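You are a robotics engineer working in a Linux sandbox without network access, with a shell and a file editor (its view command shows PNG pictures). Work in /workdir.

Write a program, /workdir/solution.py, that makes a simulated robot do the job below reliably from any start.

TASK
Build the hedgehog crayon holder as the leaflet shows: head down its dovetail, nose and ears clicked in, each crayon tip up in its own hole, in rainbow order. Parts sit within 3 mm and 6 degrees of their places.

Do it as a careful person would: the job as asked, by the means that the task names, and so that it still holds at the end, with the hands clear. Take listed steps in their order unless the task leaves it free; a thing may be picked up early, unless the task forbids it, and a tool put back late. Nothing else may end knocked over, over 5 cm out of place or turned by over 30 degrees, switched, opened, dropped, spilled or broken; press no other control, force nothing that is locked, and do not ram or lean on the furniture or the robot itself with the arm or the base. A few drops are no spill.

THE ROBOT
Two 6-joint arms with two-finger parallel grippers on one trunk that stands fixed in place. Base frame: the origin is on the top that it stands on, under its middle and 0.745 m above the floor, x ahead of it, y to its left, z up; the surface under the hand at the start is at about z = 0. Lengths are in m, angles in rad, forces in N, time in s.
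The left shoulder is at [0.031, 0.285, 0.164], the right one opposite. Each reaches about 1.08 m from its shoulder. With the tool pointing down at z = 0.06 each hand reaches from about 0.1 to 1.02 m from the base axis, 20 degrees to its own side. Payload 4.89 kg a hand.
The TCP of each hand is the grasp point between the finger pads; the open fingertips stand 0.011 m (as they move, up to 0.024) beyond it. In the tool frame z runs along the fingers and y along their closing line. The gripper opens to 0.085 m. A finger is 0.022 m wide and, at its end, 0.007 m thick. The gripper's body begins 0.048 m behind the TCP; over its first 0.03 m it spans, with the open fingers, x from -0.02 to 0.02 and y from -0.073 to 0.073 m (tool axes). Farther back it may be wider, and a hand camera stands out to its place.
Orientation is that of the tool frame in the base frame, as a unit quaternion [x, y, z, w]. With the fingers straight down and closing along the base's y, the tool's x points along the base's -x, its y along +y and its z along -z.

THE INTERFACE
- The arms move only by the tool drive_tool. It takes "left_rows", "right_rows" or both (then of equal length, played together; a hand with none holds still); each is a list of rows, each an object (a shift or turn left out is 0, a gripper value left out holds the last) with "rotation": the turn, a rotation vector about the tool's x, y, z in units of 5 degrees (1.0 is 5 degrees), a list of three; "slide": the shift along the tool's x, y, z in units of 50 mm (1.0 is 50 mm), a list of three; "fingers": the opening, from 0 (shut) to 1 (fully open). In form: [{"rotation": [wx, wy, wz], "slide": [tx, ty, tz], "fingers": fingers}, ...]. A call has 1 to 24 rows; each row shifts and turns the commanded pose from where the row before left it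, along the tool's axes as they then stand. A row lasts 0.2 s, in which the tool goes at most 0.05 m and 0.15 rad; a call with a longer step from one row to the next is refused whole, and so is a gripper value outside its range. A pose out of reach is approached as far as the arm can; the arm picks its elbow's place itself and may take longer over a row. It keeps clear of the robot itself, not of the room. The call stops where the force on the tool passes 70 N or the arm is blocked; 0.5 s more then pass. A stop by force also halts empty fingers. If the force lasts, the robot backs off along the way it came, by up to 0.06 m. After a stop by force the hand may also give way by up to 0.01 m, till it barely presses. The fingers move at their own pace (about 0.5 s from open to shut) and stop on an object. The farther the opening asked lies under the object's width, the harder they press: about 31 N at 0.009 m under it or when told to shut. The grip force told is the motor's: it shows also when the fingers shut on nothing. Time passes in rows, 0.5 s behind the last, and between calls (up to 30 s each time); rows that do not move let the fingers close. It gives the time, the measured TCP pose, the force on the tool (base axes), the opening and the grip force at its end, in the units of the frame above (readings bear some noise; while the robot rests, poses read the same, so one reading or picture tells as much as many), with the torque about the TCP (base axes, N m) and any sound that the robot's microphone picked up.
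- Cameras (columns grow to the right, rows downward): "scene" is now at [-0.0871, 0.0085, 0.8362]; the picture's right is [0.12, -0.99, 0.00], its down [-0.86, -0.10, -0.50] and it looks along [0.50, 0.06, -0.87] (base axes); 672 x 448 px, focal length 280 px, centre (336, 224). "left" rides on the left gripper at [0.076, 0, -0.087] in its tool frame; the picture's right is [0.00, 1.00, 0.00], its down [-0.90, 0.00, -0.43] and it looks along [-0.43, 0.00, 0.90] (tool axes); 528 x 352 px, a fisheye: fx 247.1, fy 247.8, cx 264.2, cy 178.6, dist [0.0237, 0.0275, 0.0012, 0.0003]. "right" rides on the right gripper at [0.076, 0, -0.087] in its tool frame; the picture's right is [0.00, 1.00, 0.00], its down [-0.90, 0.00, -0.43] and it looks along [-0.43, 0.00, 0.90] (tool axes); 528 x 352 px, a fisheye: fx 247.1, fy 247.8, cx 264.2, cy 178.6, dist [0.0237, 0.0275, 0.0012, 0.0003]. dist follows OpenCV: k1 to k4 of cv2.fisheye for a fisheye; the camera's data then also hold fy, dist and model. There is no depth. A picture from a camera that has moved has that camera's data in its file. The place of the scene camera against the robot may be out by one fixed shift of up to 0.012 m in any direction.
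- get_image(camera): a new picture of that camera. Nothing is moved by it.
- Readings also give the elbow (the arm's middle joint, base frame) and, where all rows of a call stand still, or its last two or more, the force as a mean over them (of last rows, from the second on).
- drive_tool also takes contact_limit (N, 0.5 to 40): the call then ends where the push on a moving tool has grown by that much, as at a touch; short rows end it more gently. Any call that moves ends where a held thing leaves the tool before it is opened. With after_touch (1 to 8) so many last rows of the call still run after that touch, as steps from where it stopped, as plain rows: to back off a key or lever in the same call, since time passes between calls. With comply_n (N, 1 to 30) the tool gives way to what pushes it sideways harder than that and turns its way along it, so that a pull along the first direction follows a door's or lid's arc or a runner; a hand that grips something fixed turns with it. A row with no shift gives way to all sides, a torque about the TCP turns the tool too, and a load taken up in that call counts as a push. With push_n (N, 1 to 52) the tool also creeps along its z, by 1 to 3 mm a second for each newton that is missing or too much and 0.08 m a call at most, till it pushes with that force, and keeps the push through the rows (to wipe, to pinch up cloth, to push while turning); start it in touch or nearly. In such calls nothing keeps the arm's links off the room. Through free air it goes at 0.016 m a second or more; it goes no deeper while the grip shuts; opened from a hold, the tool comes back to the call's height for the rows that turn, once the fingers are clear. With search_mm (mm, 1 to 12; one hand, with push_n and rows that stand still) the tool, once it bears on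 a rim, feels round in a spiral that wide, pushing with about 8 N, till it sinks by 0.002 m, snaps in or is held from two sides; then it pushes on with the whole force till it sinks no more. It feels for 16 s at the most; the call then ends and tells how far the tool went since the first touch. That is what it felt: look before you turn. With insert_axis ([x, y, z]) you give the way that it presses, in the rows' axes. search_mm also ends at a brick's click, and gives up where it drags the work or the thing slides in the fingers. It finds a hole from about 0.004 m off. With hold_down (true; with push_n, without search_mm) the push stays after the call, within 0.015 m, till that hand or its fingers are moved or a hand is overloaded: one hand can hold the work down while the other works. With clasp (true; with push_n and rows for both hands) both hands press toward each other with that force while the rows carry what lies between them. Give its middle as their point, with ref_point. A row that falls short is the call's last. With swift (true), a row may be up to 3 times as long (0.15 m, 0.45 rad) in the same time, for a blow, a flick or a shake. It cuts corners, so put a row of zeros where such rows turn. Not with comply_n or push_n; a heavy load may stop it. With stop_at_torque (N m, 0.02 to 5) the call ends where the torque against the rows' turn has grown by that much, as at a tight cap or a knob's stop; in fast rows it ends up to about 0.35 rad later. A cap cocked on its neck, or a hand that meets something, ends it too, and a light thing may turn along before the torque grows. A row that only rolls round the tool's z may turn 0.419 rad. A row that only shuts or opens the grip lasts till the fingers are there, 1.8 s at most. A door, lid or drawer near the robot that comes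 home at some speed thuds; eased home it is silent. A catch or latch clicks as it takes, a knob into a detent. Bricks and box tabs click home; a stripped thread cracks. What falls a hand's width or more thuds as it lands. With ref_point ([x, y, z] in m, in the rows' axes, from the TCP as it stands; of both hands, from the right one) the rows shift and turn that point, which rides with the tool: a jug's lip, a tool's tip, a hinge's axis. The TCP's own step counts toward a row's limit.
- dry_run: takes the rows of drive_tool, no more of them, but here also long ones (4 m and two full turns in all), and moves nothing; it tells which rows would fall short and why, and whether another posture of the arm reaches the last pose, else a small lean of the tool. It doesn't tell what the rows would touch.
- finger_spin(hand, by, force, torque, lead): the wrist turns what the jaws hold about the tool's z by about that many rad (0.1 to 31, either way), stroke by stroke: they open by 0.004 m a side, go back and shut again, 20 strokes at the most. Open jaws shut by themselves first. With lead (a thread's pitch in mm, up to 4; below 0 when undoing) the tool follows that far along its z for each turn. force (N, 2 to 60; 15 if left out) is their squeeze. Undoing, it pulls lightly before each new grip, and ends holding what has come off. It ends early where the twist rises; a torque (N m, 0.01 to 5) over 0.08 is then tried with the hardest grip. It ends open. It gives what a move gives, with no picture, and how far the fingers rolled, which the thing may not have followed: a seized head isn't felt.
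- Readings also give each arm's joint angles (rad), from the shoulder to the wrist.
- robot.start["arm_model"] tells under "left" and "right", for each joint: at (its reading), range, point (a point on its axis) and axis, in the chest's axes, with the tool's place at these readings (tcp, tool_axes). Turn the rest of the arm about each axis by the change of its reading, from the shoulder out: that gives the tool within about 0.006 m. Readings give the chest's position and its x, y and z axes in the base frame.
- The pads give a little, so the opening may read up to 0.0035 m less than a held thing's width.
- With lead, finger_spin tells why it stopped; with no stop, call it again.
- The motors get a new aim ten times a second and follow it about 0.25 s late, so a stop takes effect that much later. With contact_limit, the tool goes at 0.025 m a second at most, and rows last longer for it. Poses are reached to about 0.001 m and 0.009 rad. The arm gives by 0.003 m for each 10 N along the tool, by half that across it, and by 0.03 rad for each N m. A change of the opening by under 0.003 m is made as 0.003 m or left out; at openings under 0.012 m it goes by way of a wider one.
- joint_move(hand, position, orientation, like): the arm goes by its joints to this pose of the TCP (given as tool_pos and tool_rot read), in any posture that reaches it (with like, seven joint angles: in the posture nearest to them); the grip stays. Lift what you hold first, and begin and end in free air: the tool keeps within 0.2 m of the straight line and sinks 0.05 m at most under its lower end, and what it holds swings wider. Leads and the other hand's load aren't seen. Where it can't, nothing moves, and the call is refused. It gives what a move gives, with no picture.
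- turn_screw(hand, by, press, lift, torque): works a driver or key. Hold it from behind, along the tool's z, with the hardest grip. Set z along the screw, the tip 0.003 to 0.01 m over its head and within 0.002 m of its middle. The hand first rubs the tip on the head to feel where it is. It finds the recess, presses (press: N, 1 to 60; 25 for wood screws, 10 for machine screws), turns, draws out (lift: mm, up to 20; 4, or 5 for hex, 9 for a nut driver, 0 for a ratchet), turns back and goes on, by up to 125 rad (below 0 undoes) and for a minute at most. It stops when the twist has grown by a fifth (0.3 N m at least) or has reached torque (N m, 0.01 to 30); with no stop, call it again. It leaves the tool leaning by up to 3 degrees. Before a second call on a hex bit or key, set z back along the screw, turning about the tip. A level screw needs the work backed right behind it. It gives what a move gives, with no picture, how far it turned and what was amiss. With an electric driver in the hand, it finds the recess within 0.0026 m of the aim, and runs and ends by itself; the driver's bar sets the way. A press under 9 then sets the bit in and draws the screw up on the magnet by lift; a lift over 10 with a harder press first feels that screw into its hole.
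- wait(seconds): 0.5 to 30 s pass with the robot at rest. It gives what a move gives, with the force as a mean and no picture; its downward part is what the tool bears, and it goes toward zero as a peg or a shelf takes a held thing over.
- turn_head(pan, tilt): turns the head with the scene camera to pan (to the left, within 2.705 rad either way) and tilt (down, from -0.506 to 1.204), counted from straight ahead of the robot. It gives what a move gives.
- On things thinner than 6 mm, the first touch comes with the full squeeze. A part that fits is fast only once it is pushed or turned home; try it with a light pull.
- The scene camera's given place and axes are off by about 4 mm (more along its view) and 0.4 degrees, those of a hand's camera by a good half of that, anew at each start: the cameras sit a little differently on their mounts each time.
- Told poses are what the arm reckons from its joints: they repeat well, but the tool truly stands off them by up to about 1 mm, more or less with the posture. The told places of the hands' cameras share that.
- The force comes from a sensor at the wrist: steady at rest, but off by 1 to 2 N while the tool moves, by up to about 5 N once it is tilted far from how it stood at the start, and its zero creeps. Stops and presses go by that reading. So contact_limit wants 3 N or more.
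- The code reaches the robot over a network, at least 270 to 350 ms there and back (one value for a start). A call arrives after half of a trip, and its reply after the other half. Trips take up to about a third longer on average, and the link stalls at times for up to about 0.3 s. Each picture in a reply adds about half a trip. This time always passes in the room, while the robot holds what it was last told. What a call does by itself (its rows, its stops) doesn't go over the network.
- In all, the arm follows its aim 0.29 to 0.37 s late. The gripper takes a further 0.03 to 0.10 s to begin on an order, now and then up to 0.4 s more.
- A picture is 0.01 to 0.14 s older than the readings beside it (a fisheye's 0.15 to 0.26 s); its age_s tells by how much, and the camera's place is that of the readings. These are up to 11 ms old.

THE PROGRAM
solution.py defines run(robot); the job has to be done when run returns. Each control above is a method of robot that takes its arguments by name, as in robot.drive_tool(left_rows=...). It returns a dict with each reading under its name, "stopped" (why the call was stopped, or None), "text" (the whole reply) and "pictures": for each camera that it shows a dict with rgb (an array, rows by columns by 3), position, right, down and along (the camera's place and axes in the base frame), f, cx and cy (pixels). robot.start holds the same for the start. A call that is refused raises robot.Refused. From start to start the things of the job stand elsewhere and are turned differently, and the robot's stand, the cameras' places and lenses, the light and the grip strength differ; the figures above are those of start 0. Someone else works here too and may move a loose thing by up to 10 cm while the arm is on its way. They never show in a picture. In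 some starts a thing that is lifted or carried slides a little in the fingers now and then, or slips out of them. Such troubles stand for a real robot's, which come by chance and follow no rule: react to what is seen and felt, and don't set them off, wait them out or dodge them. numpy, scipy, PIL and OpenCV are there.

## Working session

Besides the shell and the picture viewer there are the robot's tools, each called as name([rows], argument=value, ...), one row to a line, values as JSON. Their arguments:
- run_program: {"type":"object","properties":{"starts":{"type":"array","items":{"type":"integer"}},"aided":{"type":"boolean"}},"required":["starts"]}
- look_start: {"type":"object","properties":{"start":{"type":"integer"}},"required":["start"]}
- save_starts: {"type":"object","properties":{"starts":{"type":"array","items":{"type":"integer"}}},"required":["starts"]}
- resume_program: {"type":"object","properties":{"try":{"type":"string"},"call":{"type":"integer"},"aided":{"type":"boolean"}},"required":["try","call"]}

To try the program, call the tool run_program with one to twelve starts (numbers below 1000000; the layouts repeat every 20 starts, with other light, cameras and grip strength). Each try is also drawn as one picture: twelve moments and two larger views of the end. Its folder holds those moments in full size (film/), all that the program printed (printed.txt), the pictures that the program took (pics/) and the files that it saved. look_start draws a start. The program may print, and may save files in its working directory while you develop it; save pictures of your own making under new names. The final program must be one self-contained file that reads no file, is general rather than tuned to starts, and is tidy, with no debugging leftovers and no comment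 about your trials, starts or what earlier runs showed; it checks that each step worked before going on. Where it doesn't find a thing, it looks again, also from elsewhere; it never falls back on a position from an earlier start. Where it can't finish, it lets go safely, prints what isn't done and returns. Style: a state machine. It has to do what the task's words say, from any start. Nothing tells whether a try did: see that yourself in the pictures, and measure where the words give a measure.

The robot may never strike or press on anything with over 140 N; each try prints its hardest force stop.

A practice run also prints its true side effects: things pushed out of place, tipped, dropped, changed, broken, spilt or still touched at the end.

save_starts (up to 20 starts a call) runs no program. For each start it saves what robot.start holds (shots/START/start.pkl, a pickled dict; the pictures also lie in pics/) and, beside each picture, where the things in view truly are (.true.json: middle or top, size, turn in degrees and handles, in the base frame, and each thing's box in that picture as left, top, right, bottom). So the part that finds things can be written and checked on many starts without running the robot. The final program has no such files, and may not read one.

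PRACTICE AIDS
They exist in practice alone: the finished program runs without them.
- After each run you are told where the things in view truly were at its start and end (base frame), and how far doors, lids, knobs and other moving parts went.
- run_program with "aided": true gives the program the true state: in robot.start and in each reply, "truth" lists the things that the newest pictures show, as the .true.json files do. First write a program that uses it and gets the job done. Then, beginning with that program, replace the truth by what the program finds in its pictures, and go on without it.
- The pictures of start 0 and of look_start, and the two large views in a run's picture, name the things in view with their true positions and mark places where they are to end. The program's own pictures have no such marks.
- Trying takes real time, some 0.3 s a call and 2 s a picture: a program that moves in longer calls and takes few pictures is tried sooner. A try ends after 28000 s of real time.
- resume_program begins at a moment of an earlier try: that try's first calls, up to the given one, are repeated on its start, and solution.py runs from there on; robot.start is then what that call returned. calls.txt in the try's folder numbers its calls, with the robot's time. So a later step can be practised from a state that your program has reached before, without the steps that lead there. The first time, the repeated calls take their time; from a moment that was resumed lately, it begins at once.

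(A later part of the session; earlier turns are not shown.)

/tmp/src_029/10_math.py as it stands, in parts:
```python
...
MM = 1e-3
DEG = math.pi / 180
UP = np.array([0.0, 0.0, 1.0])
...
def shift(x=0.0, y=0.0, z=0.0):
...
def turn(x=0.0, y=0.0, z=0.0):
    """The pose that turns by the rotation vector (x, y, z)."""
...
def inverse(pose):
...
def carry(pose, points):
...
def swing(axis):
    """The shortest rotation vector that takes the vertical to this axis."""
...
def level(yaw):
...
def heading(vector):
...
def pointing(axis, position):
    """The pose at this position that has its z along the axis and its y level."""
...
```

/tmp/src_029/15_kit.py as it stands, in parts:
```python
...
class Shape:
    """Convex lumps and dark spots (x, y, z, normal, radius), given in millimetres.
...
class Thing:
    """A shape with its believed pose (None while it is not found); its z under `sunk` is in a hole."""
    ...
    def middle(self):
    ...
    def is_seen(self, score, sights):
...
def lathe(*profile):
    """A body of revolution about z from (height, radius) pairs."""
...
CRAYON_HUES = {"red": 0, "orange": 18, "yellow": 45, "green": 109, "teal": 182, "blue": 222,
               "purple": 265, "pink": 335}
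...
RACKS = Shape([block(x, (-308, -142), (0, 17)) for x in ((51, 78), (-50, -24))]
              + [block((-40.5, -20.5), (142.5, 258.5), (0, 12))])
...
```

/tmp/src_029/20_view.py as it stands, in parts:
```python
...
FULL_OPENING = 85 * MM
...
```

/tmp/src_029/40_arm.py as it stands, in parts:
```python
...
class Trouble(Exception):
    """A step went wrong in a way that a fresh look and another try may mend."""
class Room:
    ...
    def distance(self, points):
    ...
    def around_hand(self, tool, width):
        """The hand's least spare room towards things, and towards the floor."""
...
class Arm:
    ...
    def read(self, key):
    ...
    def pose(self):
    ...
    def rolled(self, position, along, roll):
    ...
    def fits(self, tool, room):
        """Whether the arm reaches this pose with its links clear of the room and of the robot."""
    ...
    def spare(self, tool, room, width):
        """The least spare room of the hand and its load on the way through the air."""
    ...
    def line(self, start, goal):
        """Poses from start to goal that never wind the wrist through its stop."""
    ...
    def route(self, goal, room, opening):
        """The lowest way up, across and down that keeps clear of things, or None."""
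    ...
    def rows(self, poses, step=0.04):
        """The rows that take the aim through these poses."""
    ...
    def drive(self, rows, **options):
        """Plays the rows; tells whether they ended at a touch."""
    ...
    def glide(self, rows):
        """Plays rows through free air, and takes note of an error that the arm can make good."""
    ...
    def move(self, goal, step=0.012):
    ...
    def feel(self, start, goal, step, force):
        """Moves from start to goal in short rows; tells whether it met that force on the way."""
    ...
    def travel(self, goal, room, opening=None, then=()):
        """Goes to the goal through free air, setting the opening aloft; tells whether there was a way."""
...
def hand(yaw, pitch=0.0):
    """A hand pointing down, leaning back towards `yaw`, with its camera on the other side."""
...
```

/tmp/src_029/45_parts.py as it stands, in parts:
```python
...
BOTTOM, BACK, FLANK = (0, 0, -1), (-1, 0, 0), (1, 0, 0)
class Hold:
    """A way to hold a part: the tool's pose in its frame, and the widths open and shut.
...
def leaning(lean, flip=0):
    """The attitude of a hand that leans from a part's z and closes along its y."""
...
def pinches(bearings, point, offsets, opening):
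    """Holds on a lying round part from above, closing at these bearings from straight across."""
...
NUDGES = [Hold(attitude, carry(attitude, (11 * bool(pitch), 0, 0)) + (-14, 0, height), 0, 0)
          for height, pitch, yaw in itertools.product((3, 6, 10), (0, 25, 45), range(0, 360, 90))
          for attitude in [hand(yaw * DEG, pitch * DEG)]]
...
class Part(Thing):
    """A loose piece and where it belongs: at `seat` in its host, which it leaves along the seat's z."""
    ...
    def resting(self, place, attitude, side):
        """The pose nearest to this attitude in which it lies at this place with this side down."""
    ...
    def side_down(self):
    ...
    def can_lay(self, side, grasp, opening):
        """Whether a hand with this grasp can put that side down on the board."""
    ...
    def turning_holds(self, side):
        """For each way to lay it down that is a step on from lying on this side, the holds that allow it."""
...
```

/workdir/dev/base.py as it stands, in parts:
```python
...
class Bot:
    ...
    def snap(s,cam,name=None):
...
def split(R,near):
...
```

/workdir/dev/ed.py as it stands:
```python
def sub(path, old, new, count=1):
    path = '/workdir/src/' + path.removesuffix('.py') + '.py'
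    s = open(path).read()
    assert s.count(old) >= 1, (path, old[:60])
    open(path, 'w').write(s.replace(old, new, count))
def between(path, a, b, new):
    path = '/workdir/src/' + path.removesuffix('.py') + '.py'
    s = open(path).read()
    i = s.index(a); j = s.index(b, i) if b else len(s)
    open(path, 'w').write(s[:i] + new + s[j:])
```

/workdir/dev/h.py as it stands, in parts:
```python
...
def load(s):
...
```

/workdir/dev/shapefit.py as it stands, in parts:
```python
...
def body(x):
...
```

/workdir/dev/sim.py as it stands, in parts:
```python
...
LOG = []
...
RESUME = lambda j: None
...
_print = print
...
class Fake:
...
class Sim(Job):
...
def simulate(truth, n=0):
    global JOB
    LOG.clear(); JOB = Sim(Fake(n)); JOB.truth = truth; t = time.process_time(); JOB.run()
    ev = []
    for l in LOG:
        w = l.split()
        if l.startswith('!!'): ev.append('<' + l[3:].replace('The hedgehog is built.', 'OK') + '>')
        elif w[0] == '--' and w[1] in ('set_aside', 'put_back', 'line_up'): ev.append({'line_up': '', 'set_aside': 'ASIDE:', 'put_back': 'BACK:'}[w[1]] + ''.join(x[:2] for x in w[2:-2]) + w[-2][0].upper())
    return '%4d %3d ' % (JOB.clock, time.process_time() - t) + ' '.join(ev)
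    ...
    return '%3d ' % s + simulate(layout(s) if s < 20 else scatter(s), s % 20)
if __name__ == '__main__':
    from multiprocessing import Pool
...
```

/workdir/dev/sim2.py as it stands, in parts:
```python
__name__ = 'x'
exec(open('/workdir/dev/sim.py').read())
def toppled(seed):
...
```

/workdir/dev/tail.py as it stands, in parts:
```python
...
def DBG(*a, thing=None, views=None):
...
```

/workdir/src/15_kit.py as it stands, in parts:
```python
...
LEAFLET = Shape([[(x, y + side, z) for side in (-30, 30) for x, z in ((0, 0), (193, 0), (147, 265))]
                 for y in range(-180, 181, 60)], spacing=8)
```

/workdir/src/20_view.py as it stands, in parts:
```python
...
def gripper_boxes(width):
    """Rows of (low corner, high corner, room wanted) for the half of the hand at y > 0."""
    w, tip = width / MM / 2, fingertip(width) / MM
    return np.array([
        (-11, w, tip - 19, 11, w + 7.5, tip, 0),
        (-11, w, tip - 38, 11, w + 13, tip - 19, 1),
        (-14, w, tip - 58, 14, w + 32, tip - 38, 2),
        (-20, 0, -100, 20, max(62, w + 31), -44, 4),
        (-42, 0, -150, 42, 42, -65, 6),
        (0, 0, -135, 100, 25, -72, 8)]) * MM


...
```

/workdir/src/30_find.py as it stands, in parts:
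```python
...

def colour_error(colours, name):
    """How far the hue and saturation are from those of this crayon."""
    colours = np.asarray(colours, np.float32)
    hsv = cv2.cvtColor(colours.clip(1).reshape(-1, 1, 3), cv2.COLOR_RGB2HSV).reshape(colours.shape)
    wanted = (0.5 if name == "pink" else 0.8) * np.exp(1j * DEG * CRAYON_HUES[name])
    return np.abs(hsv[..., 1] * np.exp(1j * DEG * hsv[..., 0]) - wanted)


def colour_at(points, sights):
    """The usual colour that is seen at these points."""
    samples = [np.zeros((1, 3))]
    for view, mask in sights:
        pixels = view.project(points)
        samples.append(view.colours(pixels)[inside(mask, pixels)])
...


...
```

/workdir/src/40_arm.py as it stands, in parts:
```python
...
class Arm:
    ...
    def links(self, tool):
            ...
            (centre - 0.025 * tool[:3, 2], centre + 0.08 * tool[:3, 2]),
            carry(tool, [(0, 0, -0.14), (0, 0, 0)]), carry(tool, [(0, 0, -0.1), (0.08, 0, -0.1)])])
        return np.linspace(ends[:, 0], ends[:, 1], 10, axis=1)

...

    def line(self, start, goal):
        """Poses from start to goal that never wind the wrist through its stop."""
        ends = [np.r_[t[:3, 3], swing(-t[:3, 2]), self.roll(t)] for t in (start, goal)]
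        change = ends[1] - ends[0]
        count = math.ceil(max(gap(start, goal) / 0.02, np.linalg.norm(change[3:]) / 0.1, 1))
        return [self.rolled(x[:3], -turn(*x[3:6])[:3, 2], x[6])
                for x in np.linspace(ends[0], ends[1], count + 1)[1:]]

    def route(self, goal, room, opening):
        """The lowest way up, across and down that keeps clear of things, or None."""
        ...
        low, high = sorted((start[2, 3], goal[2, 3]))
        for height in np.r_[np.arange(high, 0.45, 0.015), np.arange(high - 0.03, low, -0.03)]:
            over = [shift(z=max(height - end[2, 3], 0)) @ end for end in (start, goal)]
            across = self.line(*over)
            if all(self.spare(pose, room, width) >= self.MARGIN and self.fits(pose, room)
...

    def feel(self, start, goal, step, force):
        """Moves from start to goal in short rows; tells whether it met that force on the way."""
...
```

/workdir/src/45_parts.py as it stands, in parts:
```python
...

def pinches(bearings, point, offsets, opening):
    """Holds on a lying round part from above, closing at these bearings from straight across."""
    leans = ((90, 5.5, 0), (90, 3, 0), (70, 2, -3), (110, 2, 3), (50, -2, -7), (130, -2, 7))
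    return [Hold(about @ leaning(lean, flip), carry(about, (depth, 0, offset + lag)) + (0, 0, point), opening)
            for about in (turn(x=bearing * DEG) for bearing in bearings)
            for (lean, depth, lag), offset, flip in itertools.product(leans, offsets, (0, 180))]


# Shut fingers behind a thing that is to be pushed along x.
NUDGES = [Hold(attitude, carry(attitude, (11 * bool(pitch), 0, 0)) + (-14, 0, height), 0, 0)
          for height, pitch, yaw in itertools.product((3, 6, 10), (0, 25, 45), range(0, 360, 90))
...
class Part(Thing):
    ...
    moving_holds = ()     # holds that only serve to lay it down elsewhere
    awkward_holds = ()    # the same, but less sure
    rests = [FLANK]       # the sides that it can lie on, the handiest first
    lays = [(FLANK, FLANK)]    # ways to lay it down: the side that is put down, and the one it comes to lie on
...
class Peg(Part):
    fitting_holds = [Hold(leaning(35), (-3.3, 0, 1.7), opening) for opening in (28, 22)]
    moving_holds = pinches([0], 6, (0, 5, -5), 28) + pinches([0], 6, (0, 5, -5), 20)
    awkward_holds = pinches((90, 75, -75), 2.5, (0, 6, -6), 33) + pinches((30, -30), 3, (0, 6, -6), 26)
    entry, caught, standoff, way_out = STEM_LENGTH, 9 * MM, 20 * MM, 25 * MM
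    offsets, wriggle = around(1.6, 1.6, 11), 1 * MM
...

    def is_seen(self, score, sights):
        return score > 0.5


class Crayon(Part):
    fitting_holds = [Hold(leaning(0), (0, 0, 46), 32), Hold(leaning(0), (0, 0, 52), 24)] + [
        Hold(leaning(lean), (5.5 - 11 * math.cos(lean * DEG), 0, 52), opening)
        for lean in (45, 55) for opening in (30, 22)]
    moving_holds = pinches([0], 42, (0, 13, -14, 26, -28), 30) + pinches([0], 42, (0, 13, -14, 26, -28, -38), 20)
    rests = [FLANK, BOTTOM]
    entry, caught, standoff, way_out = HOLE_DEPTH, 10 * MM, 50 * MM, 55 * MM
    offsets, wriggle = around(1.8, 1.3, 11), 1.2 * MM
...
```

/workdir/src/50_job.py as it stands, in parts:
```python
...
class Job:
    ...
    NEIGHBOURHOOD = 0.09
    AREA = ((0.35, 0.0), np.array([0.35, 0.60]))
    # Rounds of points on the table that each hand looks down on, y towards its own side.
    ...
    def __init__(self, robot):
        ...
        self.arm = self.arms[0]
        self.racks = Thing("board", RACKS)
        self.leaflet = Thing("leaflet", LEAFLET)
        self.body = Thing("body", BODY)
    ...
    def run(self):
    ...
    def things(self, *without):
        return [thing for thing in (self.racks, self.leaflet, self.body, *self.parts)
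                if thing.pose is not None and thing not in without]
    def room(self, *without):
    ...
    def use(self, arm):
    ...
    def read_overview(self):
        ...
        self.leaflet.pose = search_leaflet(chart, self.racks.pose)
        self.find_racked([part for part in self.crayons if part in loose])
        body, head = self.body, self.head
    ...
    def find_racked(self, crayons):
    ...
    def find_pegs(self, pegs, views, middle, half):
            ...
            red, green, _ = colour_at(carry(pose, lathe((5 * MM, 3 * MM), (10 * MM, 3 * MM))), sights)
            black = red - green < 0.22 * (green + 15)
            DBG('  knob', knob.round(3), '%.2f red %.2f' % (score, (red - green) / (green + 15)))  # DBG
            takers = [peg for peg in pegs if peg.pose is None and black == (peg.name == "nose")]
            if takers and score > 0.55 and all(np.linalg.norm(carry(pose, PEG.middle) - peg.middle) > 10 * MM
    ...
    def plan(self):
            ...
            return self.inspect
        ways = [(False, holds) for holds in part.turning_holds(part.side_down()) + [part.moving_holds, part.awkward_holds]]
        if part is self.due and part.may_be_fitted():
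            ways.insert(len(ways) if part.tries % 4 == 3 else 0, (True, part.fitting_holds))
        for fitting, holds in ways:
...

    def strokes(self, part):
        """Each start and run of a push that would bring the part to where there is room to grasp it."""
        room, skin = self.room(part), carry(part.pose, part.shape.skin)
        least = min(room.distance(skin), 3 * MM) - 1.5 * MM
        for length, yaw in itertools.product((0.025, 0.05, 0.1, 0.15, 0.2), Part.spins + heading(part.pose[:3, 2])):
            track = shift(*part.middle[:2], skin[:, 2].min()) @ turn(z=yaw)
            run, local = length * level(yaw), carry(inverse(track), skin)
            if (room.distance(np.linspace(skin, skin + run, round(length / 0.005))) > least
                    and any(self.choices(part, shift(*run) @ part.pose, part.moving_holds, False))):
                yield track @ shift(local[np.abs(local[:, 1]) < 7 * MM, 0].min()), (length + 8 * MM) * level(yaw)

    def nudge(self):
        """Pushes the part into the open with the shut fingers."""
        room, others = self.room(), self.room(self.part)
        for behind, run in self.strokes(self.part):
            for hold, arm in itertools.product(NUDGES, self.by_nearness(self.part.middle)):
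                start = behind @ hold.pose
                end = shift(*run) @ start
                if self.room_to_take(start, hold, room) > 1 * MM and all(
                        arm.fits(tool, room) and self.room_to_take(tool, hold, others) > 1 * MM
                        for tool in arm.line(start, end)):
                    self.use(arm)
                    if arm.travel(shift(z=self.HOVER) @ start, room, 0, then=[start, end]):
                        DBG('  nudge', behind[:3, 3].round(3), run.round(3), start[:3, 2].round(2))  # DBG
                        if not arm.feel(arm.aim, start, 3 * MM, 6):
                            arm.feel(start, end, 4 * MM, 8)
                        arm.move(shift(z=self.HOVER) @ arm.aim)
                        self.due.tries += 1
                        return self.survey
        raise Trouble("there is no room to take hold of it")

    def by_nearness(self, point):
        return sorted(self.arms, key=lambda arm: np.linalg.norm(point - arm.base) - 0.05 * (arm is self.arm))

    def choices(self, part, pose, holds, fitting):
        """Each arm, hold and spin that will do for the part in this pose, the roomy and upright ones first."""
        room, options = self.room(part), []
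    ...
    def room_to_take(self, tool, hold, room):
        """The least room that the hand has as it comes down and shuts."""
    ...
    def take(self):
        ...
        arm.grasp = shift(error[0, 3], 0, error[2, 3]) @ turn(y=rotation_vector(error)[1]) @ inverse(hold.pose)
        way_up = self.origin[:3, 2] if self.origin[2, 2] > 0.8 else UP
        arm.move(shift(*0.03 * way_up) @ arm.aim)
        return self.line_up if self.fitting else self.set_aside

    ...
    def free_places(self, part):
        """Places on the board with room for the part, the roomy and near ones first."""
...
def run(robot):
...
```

```bash
cd /workdir && cat > /tmp/e.py <<'EOF'
exec(open('/workdir/dev/ed.py').read())
between('30_find', 'def colour_error(', 'def colour_at(', '''def colour_error(colours, name):
    """How far hue and saturation are from those of this crayon, the more so if another one's are nearer."""
    colours = np.asarray(colours, np.float32)
    hsv = cv2.cvtColor(colours.clip(1).reshape(-1, 1, 3), cv2.COLOR_RGB2HSV).reshape(colours.shape)
    seen = hsv[..., 1] * np.exp(1j * DEG * hsv[..., 0])
    errors = {crayon: np.abs(seen - (0.5 if crayon == "pink" else 0.8) * np.exp(1j * DEG * hue))
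              for crayon, hue in CRAYON_HUES.items()}
    return 3 * errors[name] - 2 * np.min(list(errors.values()), axis=0)


''')
sub('15_kit', '(-42, 0, -150, 42, 42, -65, 6)', '(-42, 0, -150, 42, 42, -76, 6)')
sub('50_job', 'self.find_racked([part for part in self.crayons if part in loose])', 'self.find_racked([part for part in self.crayons if part in loose and part.tries % 2 == 0])')
sub('50_job', '''            black = red - green < 0.22 * (green + 15)
''', '''            redness = (red - green) / (green + 15)
''')
sub('50_job', '''peg.pose is None and black == (peg.name == "nose")]''', '''peg.pose is None and peg.may_look(redness)]''')
sub('45_parts', '''    def is_seen(self, score, sights):
        return score > 0.5
''', '''    def is_seen(self, score, sights):
        return score > 0.5

    def may_look(self, redness):
        """The nose is black and the ears are brown; from afar, the wood nearby blurs into both."""
        return redness < 0.31 if self.name == "nose" else redness > 0.22
''')
between('45_parts', 'def pinches(', '# Shut fingers behind', '''def pinches(bearings, point, offsets, opening):
    """Holds on a lying round part from above, closing at these bearings from straight across."""
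    leans = ((90, 5.5, 0), (90, 3, 0), (70, 2, -3), (110, 2, 3), (50, -2, -7), (130, -2, 7))
    return [Hold(about @ leaning(lean, flip), carry(about, (depth, 0, offset + lag)) + (0, 0, point), opening)
            for bearing in bearings for about in [turn(x=bearing * DEG)]
            for (lean, depth, lag), offset, flip in itertools.product(leans, offsets, (0, 180))
            if lean == 90 or abs(bearing) < 45]


''')
sub('45_parts', '''    awkward_holds = pinches((90, 75, -75), 2.5, (0, 6, -6), 33) + pinches((30, -30), 3, (0, 6, -6), 26)
''', '''    awkward_holds = (pinches([0], 6, (8, -8), 20) + pinches((90, 75, -75), 2.5, (0, 6, -6), 33)
                     + pinches((30, -30), 3, (0, 6, -6), 26))
''')
sub('45_parts', '''    rests = [FLANK, BOTTOM]
''', '''    awkward_holds = pinches([0], 42, (36, -46), 20)
    rests = [FLANK, BOTTOM]
''')
sub('40_arm', 'carry(tool, [(0, 0, -0.14), (0, 0, 0)])', 'carry(tool, [(0, 0, -0.14), (0, 0, -0.07)])')
EOF
python /tmp/e.py && cat dev/sim2.py && cat > dev/snap.py <<'EOF'
# kinematic replay from a logged state:  snap.py RUN:call[:state] ...
exec(open('/workdir/dev/sim.py').read().split("if __name__ ==")[0])
def restore(spec):
    global JOB
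    run, call, *st = spec.split(':')
    S = [pickle.loads(s) for s in pickle.load(open(glob.glob('/workdir/runs/%s*/snaps.pkl' % run)[0], 'rb'))]
    s = [s for s in S if s['call'] == int(call) and (not st or s['state'] == st[0])][0]
    LOG.clear(); JOB = j = Sim(Fake(0)); T = {t.name: t for t in (j.racks, j.leaflet, j.body, *j.parts)}
    for n, d in s['things'].items(): vars(T[n]).update(d)
    for a, d in zip(j.arms, s['arms']):
        vars(a).update(d); a.load = T.get(d['load']); a.drive([{'fingers': s['hold']['width'] / FULL_OPENING if a.load else 1}])
        if a.name == s['arm']: j.arm = a
    j.due, j.part = T[s['due']], T[s['part']]; vars(j).update(s['job']); j.due.tries = 1
    if s['hold']: j.hold = Hold(np.eye(4), (0, 0, 0), 0); vars(j.hold).update(s['hold'])
    j.truth = {n: t.pose for n, t in T.items()}
    for p in j.parts[:j.parts.index(j.due)]:
        if not p.home: p.home, p.pose = True, p.goal
    return j, getattr(j, s['state'])
def events():
    ev = []
    for l in LOG:
        w = l.split()
        if l.startswith('!!'): ev.append('<' + l[3:].replace('The hedgehog is built.', 'OK')[:45] + '>')
        elif w[0] == '--' and w[1] in ('set_aside', 'put_back', 'line_up'): ev.append({'line_up': '', 'set_aside': 'a:', 'put_back': 'BACK:'}[w[1]] + ''.join(x[:2] for x in w[2:-2]) + w[-2][0].upper())
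    return ' '.join(ev)
def replay(spec):
    global RESUME
    j, state = restore(spec); RESUME = lambda j: state; j.TRIES = 6; t = time.process_time(); j.run()
    return '%s cpu %d %s' % (spec, time.process_time() - t, events())
if __name__ == '__main__':
    from multiprocessing import Pool
    with Pool(2) as p:
        for l in p.imap(replay, sys.argv[1:]): _print(l[:330], flush=True)
EOF
grep -E "^-- set_aside orange" runs/030_start60/dbg.txt; python dev/snap.py 030_start63:1198 030_start64:448 030_start63:473 030_start63:1864 030_start69:528 030_start60:1667
```

```text
-- set_aside orange right 3746 #1667
-- set_aside orange right 3945 #1761Traceback (most recent call last):
  File "/tmp/e.py", line 13, in <module>
    sub('15_kit', '(-42, 0, -150, 42, 42, -65, 6)', '(-42, 0, -150, 42, 42, -76, 6)')
    ~~~^^^^^^^^^^^^^^^^^^^^^^^^^^^^^^^^^^^^^^^^^^^^^^^^^^^^^^^^^^^^^^^^^^^^^^^^^^^^^^
  File "<string>", line 4, in sub
AssertionError: ('/workdir/src/15_kit.py', '(-42, 0, -150, 42, 42, -65, 6)')
python3.13: can't open file '/workdir/dev/snap.py': [Errno 2] No such file or directory
```

```bash
cd /workdir && grep -n "42, 0, -150" src/*.py; sed -i "s/^sub('15_kit', '(-42/sub('20_view', '(-42/" /tmp/e.py; grep -n "def gripper_boxes" src/*.py; grep -n "^def colour_error" -A9 src/30_find.py | head -3
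```

```text
src/20_view.py:23:        (-42, 0, -150, 42, 42, -65, 6),
src/20_view.py:15:def gripper_boxes(width):
126:def colour_error(colours, name):
127-    """How far hue and saturation are from those of this crayon, the more so if another one's are nearer."""
128-    colours = np.asarray(colours, np.float32)
```

```bash
cd /workdir && python /tmp/e.py && cat dev/sim2.py && cat > dev/snap.py <<'EOF'
# kinematic replay from a logged state:  snap.py RUN:call[:state] ...
exec(open('/workdir/dev/sim.py').read().split("if __name__ ==")[0])
def restore(spec):
    global JOB
    run, call, *st = spec.split(':')
    S = [pickle.loads(s) for s in pickle.load(open(glob.glob('/workdir/runs/%s*/snaps.pkl' % run)[0], 'rb'))]
    s = [s for s in S if s['call'] == int(call) and (not st or s['state'] == st[0])][0]
    LOG.clear(); JOB = j = Sim(Fake(0)); T = {t.name: t for t in (j.racks, j.leaflet, j.body, *j.parts)}
    for n, d in s['things'].items(): vars(T[n]).update(d)
    for a, d in zip(j.arms, s['arms']):
        vars(a).update(d); a.load = T.get(d['load']); a.drive([{'fingers': s['hold']['width'] / FULL_OPENING if a.load else 1}])
        if a.name == s['arm']: j.arm = a
    j.due, j.part = T[s['due']], T[s['part']]; vars(j).update(s['job']); j.due.tries = 1
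    if s['hold']: j.hold = Hold(np.eye(4), (0, 0, 0), 0); vars(j.hold).update(s['hold'])
    j.truth = {n: t.pose for n, t in T.items()}
    for p in j.parts[:j.parts.index(j.due)]:
        if not p.home: p.home, p.pose = True, p.goal
    return j, getattr(j, s['state'])
def events():
    ev = []
    for l in LOG:
        w = l.split()
        if l.startswith('!!'): ev.append('<' + l[3:].replace('The hedgehog is built.', 'OK')[:45] + '>')
        elif w[0] == '--' and w[1] in ('set_aside', 'put_back', 'line_up'): ev.append({'line_up': '', 'set_aside': 'a:', 'put_back': 'BACK:'}[w[1]] + ''.join(x[:2] for x in w[2:-2]) + w[-2][0].upper())
    return ' '.join(ev)
def replay(spec):
    global RESUME
    j, state = restore(spec); RESUME = lambda j: state; j.TRIES = 6; t = time.process_time(); j.run()
    return '%s cpu %d %s' % (spec, time.process_time() - t, events())
if __name__ == '__main__':
    from multiprocessing import Pool
    with Pool(2) as p:
        for l in p.imap(replay, sys.argv[1:]): _print(l[:330], flush=True)
EOF
python dev/snap.py 030_start63:1198 030_start64:448 030_start63:473 030_start63:1864 030_start69:528 030_start60:1667
```

```text
__name__ = 'x'
exec(open('/workdir/dev/sim.py').read())
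def toppled(seed):
    rng = np.random.default_rng(seed); o = layout(seed % 20)
    shapes = dict(board=RACKS, leaflet=LEAFLET, body=BODY, head=HEAD, nose=PEG); shapes.update({'left ear': PEG, 'right ear': PEG}); shapes.update({k: CRAYON for k in CRAYON_HUES})
    n = 'head' if seed < 1000 else CRAYON_PLAN[seed % 8][0]
    side = Head.rests[1 + seed % 9] if n == 'head' else FLANK
    room = Room([Thing(k, shapes[k], p) for k, p in o.items() if k != n], o['board'])
    for _ in range(300):
        a = rng.uniform(0, 1); c0 = carry(o[n], shapes[n].middle) * a + (1 - a) * o['body'][:3, 3]
        c = c0 + level(rng.uniform(0, 7)) * rng.uniform(0, .1); yaw = rng.uniform(0, 7)
        c[2] = room.floor(c)
        p = Part.resting(Thing('', shapes[n]), c, turn(z=yaw), side)
        sk = carry(p, shapes[n].skin)
        if room.distance(sk) > .003 and np.ptp(room.floor(sk)) == 0: o[n] = p; break
    return o, n, side
_review = Sim.accept
def one2(s):
    o, n, side = toppled(s)
    def accept(self):
        r = _review(self)
        if self.part.name == n:
            for p in self.parts: p.home = True
            return None
        return r
    Sim.accept = accept
    if n != 'head':
        def begin(self):
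            self.read_overview()
            for p in self.parts:
                if p.name == n: break
                p.pose, p.home = p.goal, True
            for a in self.arms: a.calibrated = True
            return Job.begin(self)
        Sim.begin = begin
    r = simulate(o, s % 20)
    return '%3d %s ' % (s, side if n == 'head' else n) + r + ' ' + ' '.join(l.split(']')[0][6:] + ']' for l in LOG if l.startswith('  lay') and n == 'head')
from multiprocessing import Pool
import __main__
one2.__module__ = '__main__'
__main__.one2 = one2
with Pool(2) as p:
    for l in p.imap(one2, eval('list(%s)' % sys.argv[1])): _print(l[:400], flush=True)
030_start63:1198 cpu 122 <teal: there is no room to take hold of it> <teal: there is no room to take hold of it> <teal: there is no room to take hold of it> <teal: there is no room to take hold of it> <teal: there is no room to take hold of it> <Not done: teal, green, yellow, orange, red>
030_start64:448 cpu 491 reR <purple: there is no room to take hold of it> <purple: there is no room to take hold of it> <purple: there is no room to take hold of it> <purple: there is no room to take hold of it> <purple: there is no room to take hold of it> <Not done: purple, blue, teal, green, yellow, >
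030_start63:473 cpu 97 <pink: there is no room to take hold of it> <pink: there is no room to take hold of it> <pink: there is no room to take hold of it> <pink: there is no room to take hold of it> <pink: there is no room to take hold of it> <Not done: pink, purple, blue, teal, green, ye>
030_start63:1864 cpu 72 <orange: there is no room to take hold of it> <orange: there is no room to take hold of it> <orange: there is no room to take hold of it> <orange: there is no room to take hold of it> <orange: there is no room to take hold of it> <Not done: orange, red>
030_start69:528 cpu 35 <right ear: there is no room to take hold of i> <right ear: there is no room to take hold of i> <right ear: there is no room to take hold of i> <right ear: there is no room to take hold of i> <right ear: there is no room to take hold of i> <Not done: left ear, right ear, pink, purple, >
030_start60:1667 cpu 161 a:orR <orange: there is no free spot to lay it down> BACK:orR a:orR <orange: there is no free spot to lay it down> BACK:orR a:orR <orange: there is no free spot to lay it down> BACK:orR a:orR <orange: there is no free spot to lay it down> BACK:orR a:orR <orange: there is no free spot to lay it down> <the
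```

```bash
cd /workdir && cat > dev/o21.py <<'EOF'
exec(open('/workdir/dev/snap.py').read().split("if __name__ == '__main__'")[0])
def one(spec):
    j, _ = restore(spec); p = j.part; room = j.room(p); out = []
    P = pointing(p.pose[:3, 2], p.pose[:3, 3])
    for off, lean, spin, flip, deep in itertools.product((-46, -38, -28, -14, 0, 13, 26, 36), range(30, 151, 15), range(-30, 31, 10), (0, 180), (5.5, 2.5)):
        c = 11 * math.cos(lean * DEG)
        h = Hold(leaning(lean, flip), (deep - abs(c), 0, 42 + off - np.sign(c) * 7 * min(1, abs(c) / 7)), 20)
        tool = P @ turn(z=spin * DEG) @ h.pose
        s = min(room.around_hand(shift(z=r) @ tool, .02)[0] for r in (0, .014, .028, .04, .055)); s0, f = room.around_hand(tool, .014)
        f = min(f, room.around_hand(tool, .02)[1])
        if f > .0008: out.append((round(min(s, s0) / MM, 1), off, lean, spin, flip, deep, ''.join(a.name[0] for a in j.arms if s > -.003 and a.fits(tool, room) and a.fits(shift(z=.055) @ tool, room))))
    out.sort(reverse=True)
    return spec + '\n  ' + str(out[:5]) + '\n  ' + str([o for o in out if o[-1]][:6])
from multiprocessing import Pool
with Pool(2) as p:
    for l in p.imap(one, sys.argv[1:]): _print(l.replace('np.float64', ''), flush=True)
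EOF
python dev/o21.py 030_start63:1198 030_start64:448 030_start64:513 030_start63:473 030_start63:1864
```

```text
030_start63:1198
  [(2.1, -14, 105, 0, 180, 2.5, 'l'), (0.9, -28, 90, -10, 0, 2.5, 'lr'), (0.4, -28, 90, 0, 0, 2.5, 'lr'), (-0.0, -14, 90, 0, 0, 2.5, 'lr'), (-0.5, -14, 90, 10, 0, 2.5, 'lr')]
  [(2.1, -14, 105, 0, 180, 2.5, 'l'), (0.9, -28, 90, -10, 0, 2.5, 'lr'), (0.4, -28, 90, 0, 0, 2.5, 'lr'), (-0.0, -14, 90, 0, 0, 2.5, 'lr'), (-0.5, -14, 90, 10, 0, 2.5, 'lr'), (-0.7, -14, 105, 0, 180, 5.5, 'l')]
030_start64:448
  [(5.3, 36, 105, 0, 180, 2.5, 'lr'), (4.8, 36, 105, 10, 180, 2.5, 'lr'), (3.9, 36, 105, 0, 180, 5.5, 'lr'), (1.6, 36, 90, -10, 0, 2.5, 'lr'), (0.5, 36, 90, 10, 0, 2.5, 'lr')]
  [(5.3, 36, 105, 0, 180, 2.5, 'lr'), (4.8, 36, 105, 10, 180, 2.5, 'lr'), (3.9, 36, 105, 0, 180, 5.5, 'lr'), (1.6, 36, 90, -10, 0, 2.5, 'lr'), (0.5, 36, 90, 10, 0, 2.5, 'lr'), (-0.0, 36, 90, 0, 0, 2.5, 'lr')]
030_start64:513
  [(56.3, -28, 105, -10, 180, 2.5, 'l'), (56.3, -28, 105, -10, 0, 2.5, 'l'), (56.2, -46, 60, 0, 0, 2.5, 'lr'), (55.7, -28, 75, 0, 180, 2.5, 'lr'), (55.7, -28, 75, 0, 0, 2.5, 'lr')]
  [(56.3, -28, 105, -10, 180, 2.5, 'l'), (56.3, -28, 105, -10, 0, 2.5, 'l'), (56.2, -46, 60, 0, 0, 2.5, 'lr'), (55.7, -28, 75, 0, 180, 2.5, 'lr'), (55.7, -28, 75, 0, 0, 2.5, 'lr'), (55.4, -14, 120, -10, 180, 2.5, 'l')]
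030_start63:473
  [(1.2, -46, 105, 10, 180, 2.5, 'lr'), (1.2, -46, 105, 10, 0, 2.5, 'lr'), (1.0, -38, 105, 10, 180, 2.5, 'lr'), (1.0, -38, 105, 10, 0, 2.5, 'lr'), (1.0, -46, 120, 10, 180, 2.5, 'lr')]
  [(1.2, -46, 105, 10, 180, 2.5, 'lr'), (1.2, -46, 105, 10, 0, 2.5, 'lr'), (1.0, -38, 105, 10, 180, 2.5, 'lr'), (1.0, -38, 105, 10, 0, 2.5, 'lr'), (1.0, -46, 120, 10, 180, 2.5, 'lr'), (1.0, -46, 120, 10, 0, 2.5, 'lr')]
030_start63:1864
  [(67.2, -46, 105, -10, 180, 2.5, ''), (67.2, -46, 105, -10, 0, 2.5, ''), (66.3, -46, 120, -10, 180, 2.5, ''), (66.3, -46, 120, -10, 0, 2.5, ''), (65.0, -38, 105, -10, 180, 2.5, '')]
  []
```

```bash
cd /workdir && cat > /tmp/e.py <<'EOF'
exec(open('/workdir/dev/ed.py').read())
between('45_parts', 'def pinches(', '# Shut fingers behind', '''def pinches(points, opening, leans=(90, 70, 110, 50, 130), depths=(5.5,), rolls=(0,), bearings=(0,), sides=(0,)):
    """Holds from above at these points along a round part that lies on its flank.

    The fingertips reach `depths` under its axis, and close at `bearings` from straight across.
    """
    holds = []
    for point, lean, depth, roll, bearing, side in itertools.product(points, leans, depths, rolls, bearings, sides):
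        about, slant = turn(z=roll * DEG) @ turn(x=bearing * DEG), math.cos(lean * DEG)
        edge = carry(about, (depth - 11 * abs(slant), 0, side - 10 * slant)) + (0, 0, point)
        holds += [Hold(about @ leaning(lean, flip), edge, opening) for flip in (0, 180)]
    return holds


def cramped_pinches(points):
    return pinches(points, 20, (90, 75, 105, 60, 120, 45, 135), (5.5, 3), (0, 10, -10))


''')
sub('45_parts', "    awkward_holds = ()    # the same, but less sure\n", "    last_resorts = []     # further sets of those, each less sure than the one before\n")
between('45_parts', '    moving_holds = pinches([0], 6,', '    entry, caught, standoff, way_out = STEM', '''    moving_holds = pinches((6, 11, 1), 28) + pinches((6, 11, 1), 20)
    last_resorts = [cramped_pinches((6, 11, 1, 14, -2)),
                    pinches([2.5], 33, [90], (5.5, 3), (0, 10, -10), (90, 75, -75), (0, 6, -6)),
                    pinches([3], 26, bearings=(30, -30, 15, -15), depths=(5.5, 3), sides=(0, 6, -6))]
''')
between('45_parts', '    moving_holds = pinches([0], 42,', '    rests = [FLANK, BOTTOM]', '''    moving_holds = pinches((42, 55, 28, 68, 14), 30) + pinches((42, 55, 28, 68, 14, 4), 20)
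    last_resorts = [cramped_pinches((42, 51, 33, 60, 24, 69, 15, 77, 6, -3))]
''')
sub('50_job', '''        ways = [(False, holds) for holds in part.turning_holds(part.side_down()) + [part.moving_holds, part.awkward_holds]]
''', '''        ways = [(False, holds)
                for holds in (*part.turning_holds(part.side_down()), part.moving_holds, *part.last_resorts)]
''')
EOF
python /tmp/e.py && cat > dev/o22.py <<'EOF'
exec(open('/workdir/dev/snap.py').read().split("if __name__ == '__main__'")[0])
def why(a, tool, room):
    links = a.links(tool)
    if links is None: return 'reach/roll %.2f' % a.roll(tool)
    inner, outer, whole_hand = (links[i:k].reshape(-1, 3) for i, k in ((0, 3), (3, 7), (6, 9)))
    d = a.rest_of_robot.query(links)[0].min(axis=1)
    return 'ok' if a.fits(tool, room) else 'z %.3f room %.3f robot %.3f(%d) self %.3f' % (outer[:, 2].min(), room.distance(outer), d.min(), d.argmin(), cdist(inner, whole_hand).min())
j, _ = restore('030_start63:1864'); p = j.part; room = j.room(p); _print(p.pose[:3, 3], p.pose[:3, 2])
for pt in (4, 68):
  for h in pinches([pt], 20, (90, 50, 130)):
    tool = p.pose @ h.pose; _print(pt, tool[:3, 3], tool[:3, 2], [why(a, tool, room) for a in j.arms])
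j, _ = restore('030_start60:1667'); a = j.arm; room = j.room(); _print(a.aim[:3, 3], a.aim[:3, 2], a.yaw / DEG, a.roll(a.aim))
for yaw in (0, 90, -90):
  for z in (0.1, 0.3):
    g = shift(.3, -.05, z) @ hand(yaw * DEG); _print(yaw, z, [why(a, t, room) for t in a.line(shift(z=z - a.aim[2, 3]) @ a.aim, g)[::3]])
EOF
python dev/o22.py
```

```text
[ 0.053 -0.011  0.007] [ 0.284  0.959 -0.   ]
4 [ 0.054 -0.007  0.026] [ 0.  0. -1.] ['z 0.188 room inf robot 0.052(5) self 0.378', 'z 0.188 room inf robot 0.054(8) self 0.313']
4 [ 0.054 -0.007  0.026] [ 0.  0. -1.] ['z 0.188 room inf robot 0.052(5) self 0.342', 'reach/roll 3.11']
4 [0.057 0.002 0.027] [-0.183 -0.616 -0.766] ['reach/roll -2.32', 'z 0.151 room inf robot 0.059(8) self 0.365']
4 [0.057 0.002 0.027] [-0.183 -0.616 -0.766] ['reach/roll 0.82', 'reach/roll 3.13']
4 [ 0.051 -0.016  0.027] [ 0.183  0.616 -0.766] ['z 0.151 room inf robot 0.071(7) self 0.457', 'reach/roll -0.04']
4 [ 0.051 -0.016  0.027] [ 0.183  0.616 -0.766] ['z 0.151 room inf robot 0.056(8) self 0.391', 'reach/roll 3.10']
68 [0.072 0.054 0.026] [ 0.  0. -1.] ['z 0.188 room inf robot 0.054(8) self 0.336', 'z 0.188 room inf robot 0.054(8) self 0.372']
68 [0.072 0.054 0.026] [ 0.  0. -1.] ['z 0.188 room inf robot 0.089(5) self 0.282', 'reach/roll 3.12']
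68 [0.075 0.063 0.027] [-0.183 -0.616 -0.766] ['reach/roll -2.00', 'z 0.151 room inf robot 0.065(6) self 0.395']
68 [0.075 0.063 0.027] [-0.183 -0.616 -0.766] ['reach/roll 1.14', 'reach/roll 3.13']
68 [0.07  0.045 0.027] [ 0.183  0.616 -0.766] ['z 0.151 room inf robot 0.020(5) self 0.415', 'z 0.139 room inf robot 0.055(7) self 0.209']
68 [0.07  0.045 0.027] [ 0.183  0.616 -0.766] ['z 0.151 room inf robot 0.020(5) self 0.357', 'reach/roll 3.11']
[-0.032 -0.154  0.056] [-0.  0. -1.] -258.2605801243507 -0.3685317440152395
0 0.1 ['z 0.262 room inf robot 0.134(5) self 0.175', 'z 0.262 room inf robot 0.127(5) self 0.181', 'ok', 'ok', 'ok', 'ok']
0 0.3 ['z 0.462 room inf robot 0.134(5) self 0.277', 'z 0.462 room inf robot 0.127(5) self 0.279', 'ok', 'ok', 'ok', 'ok']
90 0.1 ['z 0.262 room inf robot 0.134(5) self 0.177', 'z 0.262 room inf robot 0.127(5) self 0.189', 'ok', 'ok', 'ok', 'ok']
90 0.3 ['z 0.462 room inf robot 0.134(5) self 0.280', 'z 0.462 room inf robot 0.127(5) self 0.288', 'ok', 'ok', 'ok', 'ok']
-90 0.1 ['ok', 'z 0.262 room inf robot 0.127(5) self 0.175', 'z 0.262 room inf robot 0.129(5) self 0.188', 'ok', 'z 0.262 room inf robot 0.118(8) self 0.249', 'z 0.262 room inf robot 0.112(8) self 0.292', 'ok', 'ok', 'ok']
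-90 0.3 ['ok', 'z 0.462 room inf robot 0.127(5) self 0.274', 'z 0.462 room inf robot 0.129(5) self 0.284', 'ok', 'z 0.462 room inf robot 0.119(8) self 0.331', 'z 0.462 room inf robot 0.113(8) self 0.365', 'ok', 'ok', 'ok']
```

```bash
cd /workdir && cat > /tmp/e.py <<'EOF'
exec(open('/workdir/dev/ed.py').read())
sub('15_kit', '''                 for y in range(-180, 181, 60)], spacing=8)
''', '''                 for y in range(-180, 181, 60)], spacing=8)
STAND = Shape([np.add(lathe((0, radius), (height, radius)), (x, y, 0)) for x, y, radius, height in (
    (0, 0, 25, 200), (60, 420, 78, 100), (60, -420, 78, 100))], spacing=10)
''')
sub('50_job', '''        self.racks = Thing("board", RACKS)
''', '''        self.stand = Thing("stand", STAND, np.eye(4))
        self.racks = Thing("board", RACKS)
''')
sub('50_job', "(self.racks, self.leaflet, self.body, *self.parts)", "(self.stand, self.racks, self.leaflet, self.body, *self.parts)")
sub('50_job', "AREA = ((0.35, 0.0), np.array([0.35, 0.60]))", "AREA = ((0.30, 0.0), np.array([0.40, 0.60]))")
between('40_arm', '    def line(self, start, goal):', '        ends = [np.r_', '''    def line(self, start, goal, bow=0.0):
        """Poses from start to goal that never wind the wrist through its stop, bowed out along y."""
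''')
sub('40_arm', '''        return [self.rolled(x[:3], -turn(*x[3:6])[:3, 2], x[6])
                for x in np.linspace(ends[0], ends[1], count + 1)[1:]]
''', '''        steps = np.linspace(ends[0], ends[1], count + 1)
        steps[:, 1] += bow * np.sin(np.linspace(0, math.pi, count + 1))
        return [self.rolled(x[:3], -turn(*x[3:6])[:3, 2], x[6]) for x in steps[1:]]
''')
sub('40_arm', '''        for height in np.r_[np.arange(high, 0.45, 0.015), np.arange(high - 0.03, low, -0.03)]:
''', '''        heights = np.r_[np.arange(high, 0.45, 0.015), np.arange(high - 0.03, low, -0.03)]
        for bow, height in itertools.product((0.0, self.side * 0.04), heights):
''')
sub('40_arm', "across = self.line(*over)", "across = self.line(*over, bow)")
between('50_job', '    def strokes(self, part):', '    def by_nearness', '''    def strokes(self, part):
        """Each start and run of a push that would bring the part to where there is room to grasp it."""
        room, skin, axis = self.room(part), carry(part.pose, part.shape.skin), part.pose[:3, 2]
        least = min(room.distance(skin), 3 * MM) - 1.5 * MM
        points = [part.middle, skin[np.argmin(skin @ axis)], skin[np.argmax(skin @ axis)]]
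        for length, yaw in itertools.product((0.025, 0.05, 0.1, 0.2), Part.spins + heading(axis)):
            run = length * level(yaw)
            if (room.distance(np.linspace(skin, skin + run, round(length / 0.005))) > least
                    and any(self.choices(part, shift(*run) @ part.pose, part.moving_holds[::3], False))):
                for point in points:
                    track = shift(*point[:2], skin[:, 2].min()) @ turn(z=yaw)
                    local = carry(inverse(track), skin)
                    yield track @ shift(local[np.abs(local[:, 1]) < 7 * MM, 0].min()), run + 8 * MM * level(yaw)

    def nudge(self):
        """Pushes the part into the open with the shut fingers."""
        room, others = self.room(), self.room(self.part)
        for (behind, run), hold in ((stroke, hold) for stroke in self.strokes(self.part) for hold in NUDGES):
            start = behind @ hold.pose
            end = shift(*run) @ start
            if self.room_to_take(start, hold, room) < 2 * MM:
                continue
            for arm in self.by_nearness(self.part.middle):
                if all(arm.fits(tool, room) and self.room_to_take(tool, hold, others) > 2 * MM
                       for tool in arm.line(start, end)):
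                    self.use(arm)
                    if arm.travel(shift(z=self.HOVER) @ start, room, 0, then=[start, end]):
                        DBG('  nudge', behind[:3, 3].round(3), run.round(3), start[:3, 2].round(2))  # DBG
                        if not arm.feel(arm.aim, start, 3 * MM, 6):
                            arm.feel(start, end, 4 * MM, 8)
                        arm.move(shift(z=self.HOVER) @ arm.aim)
                        self.due.tries += 1
                        return self.survey
        raise Trouble("there is no room to take hold of it")

''')
EOF
python /tmp/e.py && sed -i 's/j.TRIES = 6/j.TRIES = 5/' dev/snap.py && time python dev/snap.py 030_start63:1198 030_start64:448 030_start63:473 030_start63:1864 030_start69:528 030_start60:1667
```

```text
030_start63:1198 cpu 273 a:teR <teal: there is no free spot to lay it down> BACK:teR <teal: the right hand finds no free way> BACK:teR <teal: the right hand finds no free way> BACK:teR <teal: the right hand finds no free way> <Not done: teal, green, yellow, orange, red>
030_start64:448 cpu 43 reR a:puR puL blR teR grR yeR orR <OK>
030_start63:473 cpu 14 a:piR piL puR blR a:teR teL grR yeR orR reR <OK>
030_start63:1864 cpu 22 <orange: there is no room to take hold of it> <orange: there is no room to take hold of it> <orange: there is no room to take hold of it> <orange: there is no room to take hold of it> <Not done: orange, red>
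030_start69:528 cpu 22 a:rieaL a:leeaL a:leeaL leeaL rieaL piR puR blR teR grR yeR orR reR <OK>
030_start60:1667 cpu 189 a:orR <orange: there is no free spot to lay it down> BACK:orR a:orR <orange: there is no free spot to lay it down> BACK:orR a:orR <orange: there is no free spot to lay it down> BACK:orR a:orR <orange: there is no free spot to lay it down> <the right hand finds no free way> <Not done: orange, red>
real	4m57.071s
user	9m17.556s
sys	0m11.314s
```

```bash
cd /workdir && cat > /tmp/t.py <<'EOF'
exec(open('/workdir/dev/o22.py').read().split("j, _ = restore")[0])
j, _ = restore('030_start60:1667'); a = j.arm; room = j.room(); _print(a.aim[:3, 3], a.yaw / DEG, a.roll(a.aim), why(a, a.aim, room))
for yaw in (0, 90, -90):
  for bow in (0, -.04, -.02):
    z = .15; g = shift(.3, -.05, z) @ hand(yaw * DEG); _print(yaw, bow, [(i, why(a, t, room)[16:]) for i, t in enumerate(a.line(shift(z=z - a.aim[2, 3]) @ a.aim, g, bow)) if not a.fits(t, room)][:4])
EOF
python /tmp/t.py
```

```text
[-0.032 -0.154  0.056] -258.2605801243507 -0.3685317440152395 ok
0 0 [(0, ' robot 0.135(5) self 0.191'), (1, ' robot 0.129(5) self 0.192'), (2, ' robot 0.127(5) self 0.194'), (3, ' robot 0.127(5) self 0.197')]
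0 -0.04 []
0 -0.02 []
90 0 [(0, ' robot 0.135(5) self 0.194'), (1, ' robot 0.129(5) self 0.196'), (2, ' robot 0.127(5) self 0.200'), (3, ' robot 0.127(5) self 0.205')]
90 -0.04 []
90 -0.02 []
-90 0 [(1, ' robot 0.133(5) self 0.190'), (2, ' robot 0.129(5) self 0.190'), (3, ' robot 0.127(5) self 0.191'), (4, ' robot 0.127(5) self 0.194')]
-90 -0.04 [(15, ' robot 0.135(8) self 0.265')]
-90 -0.02 [(12, ' robot 0.132(8) self 0.241'), (13, ' robot 0.126(8) self 0.254'), (14, ' robot 0.122(8) self 0.268'), (15, ' robot 0.122(8) self 0.284')]
```

```bash
cd /workdir && cat > /tmp/t.py <<'EOF'
exec(open('/workdir/dev/o22.py').read().split("j, _ = restore")[0])
j, _ = restore('030_start60:1667'); a = j.arm; room = j.room(); p = j.part
_print([(t.name, t.middle.round(2).tolist()) for t in j.things()][4:])
_print(p.can_lay(FLANK, a.grasp, a.width + .007), len(j.free_places(p)), a.spare(a.aim, room, a.width))
for pl in j.free_places(p)[:2]:
  for yaw in Part.spins[::2]:
    rest = p.resting(pl, j.body.pose @ turn(z=yaw), FLANK); tool = rest @ inverse(a.grasp)
    _print(np.round(pl, 2), round(yaw / DEG), a.fits(tool, room), any(j.choices(p, rest, p.fitting_holds, True)), bool(a.route(shift(z=.03) @ tool, room, a.width)))
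EOF
python /tmp/t.py
```

```text
[('head', [0.36, 0.06, 0.03]), ('nose', [0.36, 0.1, 0.03]), ('left ear', [0.35, 0.05, 0.05]), ('right ear', [0.38, 0.05, 0.05]), ('pink', [0.38, -0.08, 0.07]), ('purple', [0.39, -0.05, 0.08]), ('blue', [0.39, -0.02, 0.08]), ('teal', [0.39, 0.01, 0.08]), ('green', [0.34, -0.08, 0.07]), ('yellow', [0.34, -0.05, 0.08]), ('orange', [-0.03, -0.17, 0.04]), ('red', [0.41, -0.2, 0.05])]
True 31 0.021133264835715003
[ 0.26 -0.09  0.01] 0 True True True
[ 0.26 -0.09  0.01] -30 True False True
[ 0.26 -0.09  0.01] -60 True False True
[ 0.26 -0.09  0.01] -90 True False True
[ 0.26 -0.09  0.01] -120 True False True
[ 0.26 -0.09  0.01] -150 True False True
[0.26 0.09 0.01] 0 True False False
[0.26 0.09 0.01] -30 True True False
[0.26 0.09 0.01] -60 True True False
[0.26 0.09 0.01] -90 True True False
[0.26 0.09 0.01] -120 True False False
[0.26 0.09 0.01] -150 True False False
```

```bash
cd /workdir && cat > /tmp/e.py <<'EOF'
exec(open('/workdir/dev/ed.py').read())
between('40_arm', '    def line(self, start, goal, bow', '    def route(', '''    def line(self, start, goal, via=None):
        """Poses from start to goal that never wind the wrist through its stop, curving towards `via`."""
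        first, last = (np.r_[t[:3, 3], swing(-t[:3, 2]), self.roll(t)] for t in (start, goal))
        middle = (first + last) / 2
        if via is not None:
            middle[:2] = via
        length = 2 * max(np.linalg.norm((middle - end)[:3]) for end in (first, last))
        count = math.ceil(max(length / 0.02, np.linalg.norm((last - first)[3:]) / 0.1, 1))
        steps = ((1 - s) ** 2 * first + 2 * s * (1 - s) * middle + s ** 2 * last
                 for s in np.linspace(0, 1, count + 1)[1:])
        return [self.rolled(x[:3], -turn(*x[3:6])[:3, 2], x[6]) for x in steps]

''')
sub('40_arm', "for bow, height in itertools.product((0.0, self.side * 0.04), heights):", "for via, height in itertools.product((None, (0.35, self.side * 0.25)), heights):")
sub('40_arm', "self.line(*over, bow)", "self.line(*over, via)")
sub('40_arm', '''    def feel(self, start, goal, step, force):''', '''    def lift(self, room):
        """Raises the load, stepping aside on the way where something hangs over it."""
        def headroom(tool):
            return min(self.spare(shift(z=z) @ tool, room, self.width) for z in np.arange(0.01, 0.13, 0.01))

        def spare(tool):
            return self.spare(tool, room, self.width)

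        poses = [self.aim]
        while len(poses) < 4 or len(poses) < 10 and headroom(poses[-1]) < spare(poses[-1]) - 1 * MM:
            swerves = (0,) if headroom(poses[-1]) > 3 * MM and len(poses) < 4 else (0, 0.005, 0.012)
            poses.append(max((shift(*(0.01 * UP + swerve * level(yaw * DEG))) @ poses[-1]
                              for swerve in swerves for yaw in range(0, 360, 30)), key=spare))
        self.glide(self.rows(poses, 0.012))

    def feel(self, start, goal, step, force):''')
sub('50_job', '''        way_up = self.origin[:3, 2] if self.origin[2, 2] > 0.8 else UP
        arm.move(shift(*0.03 * way_up) @ arm.aim)
''', '''        if self.origin[2, 2] > 0.8:
            arm.move(shift(*0.03 * self.origin[:3, 2]) @ arm.aim)
        else:
            arm.lift(self.room())
''')
EOF
python /tmp/e.py && time python dev/snap.py 030_start63:1198 030_start60:1667 030_start64:448 030_start63:473
```

```text
030_start63:1198 cpu 21 a:teR teL grR yeR orR reR <OK>
030_start60:1667 cpu 2 a:orR orL reR <OK>
030_start64:448 cpu 22 a:puR puL blR teR grR yeR orR reR <OK>
030_start63:473 cpu 15 a:piR piL puR blR a:teR teL grR yeR orR reR <OK>
real	0m38.430s
user	0m58.838s
sys	0m4.421s
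```

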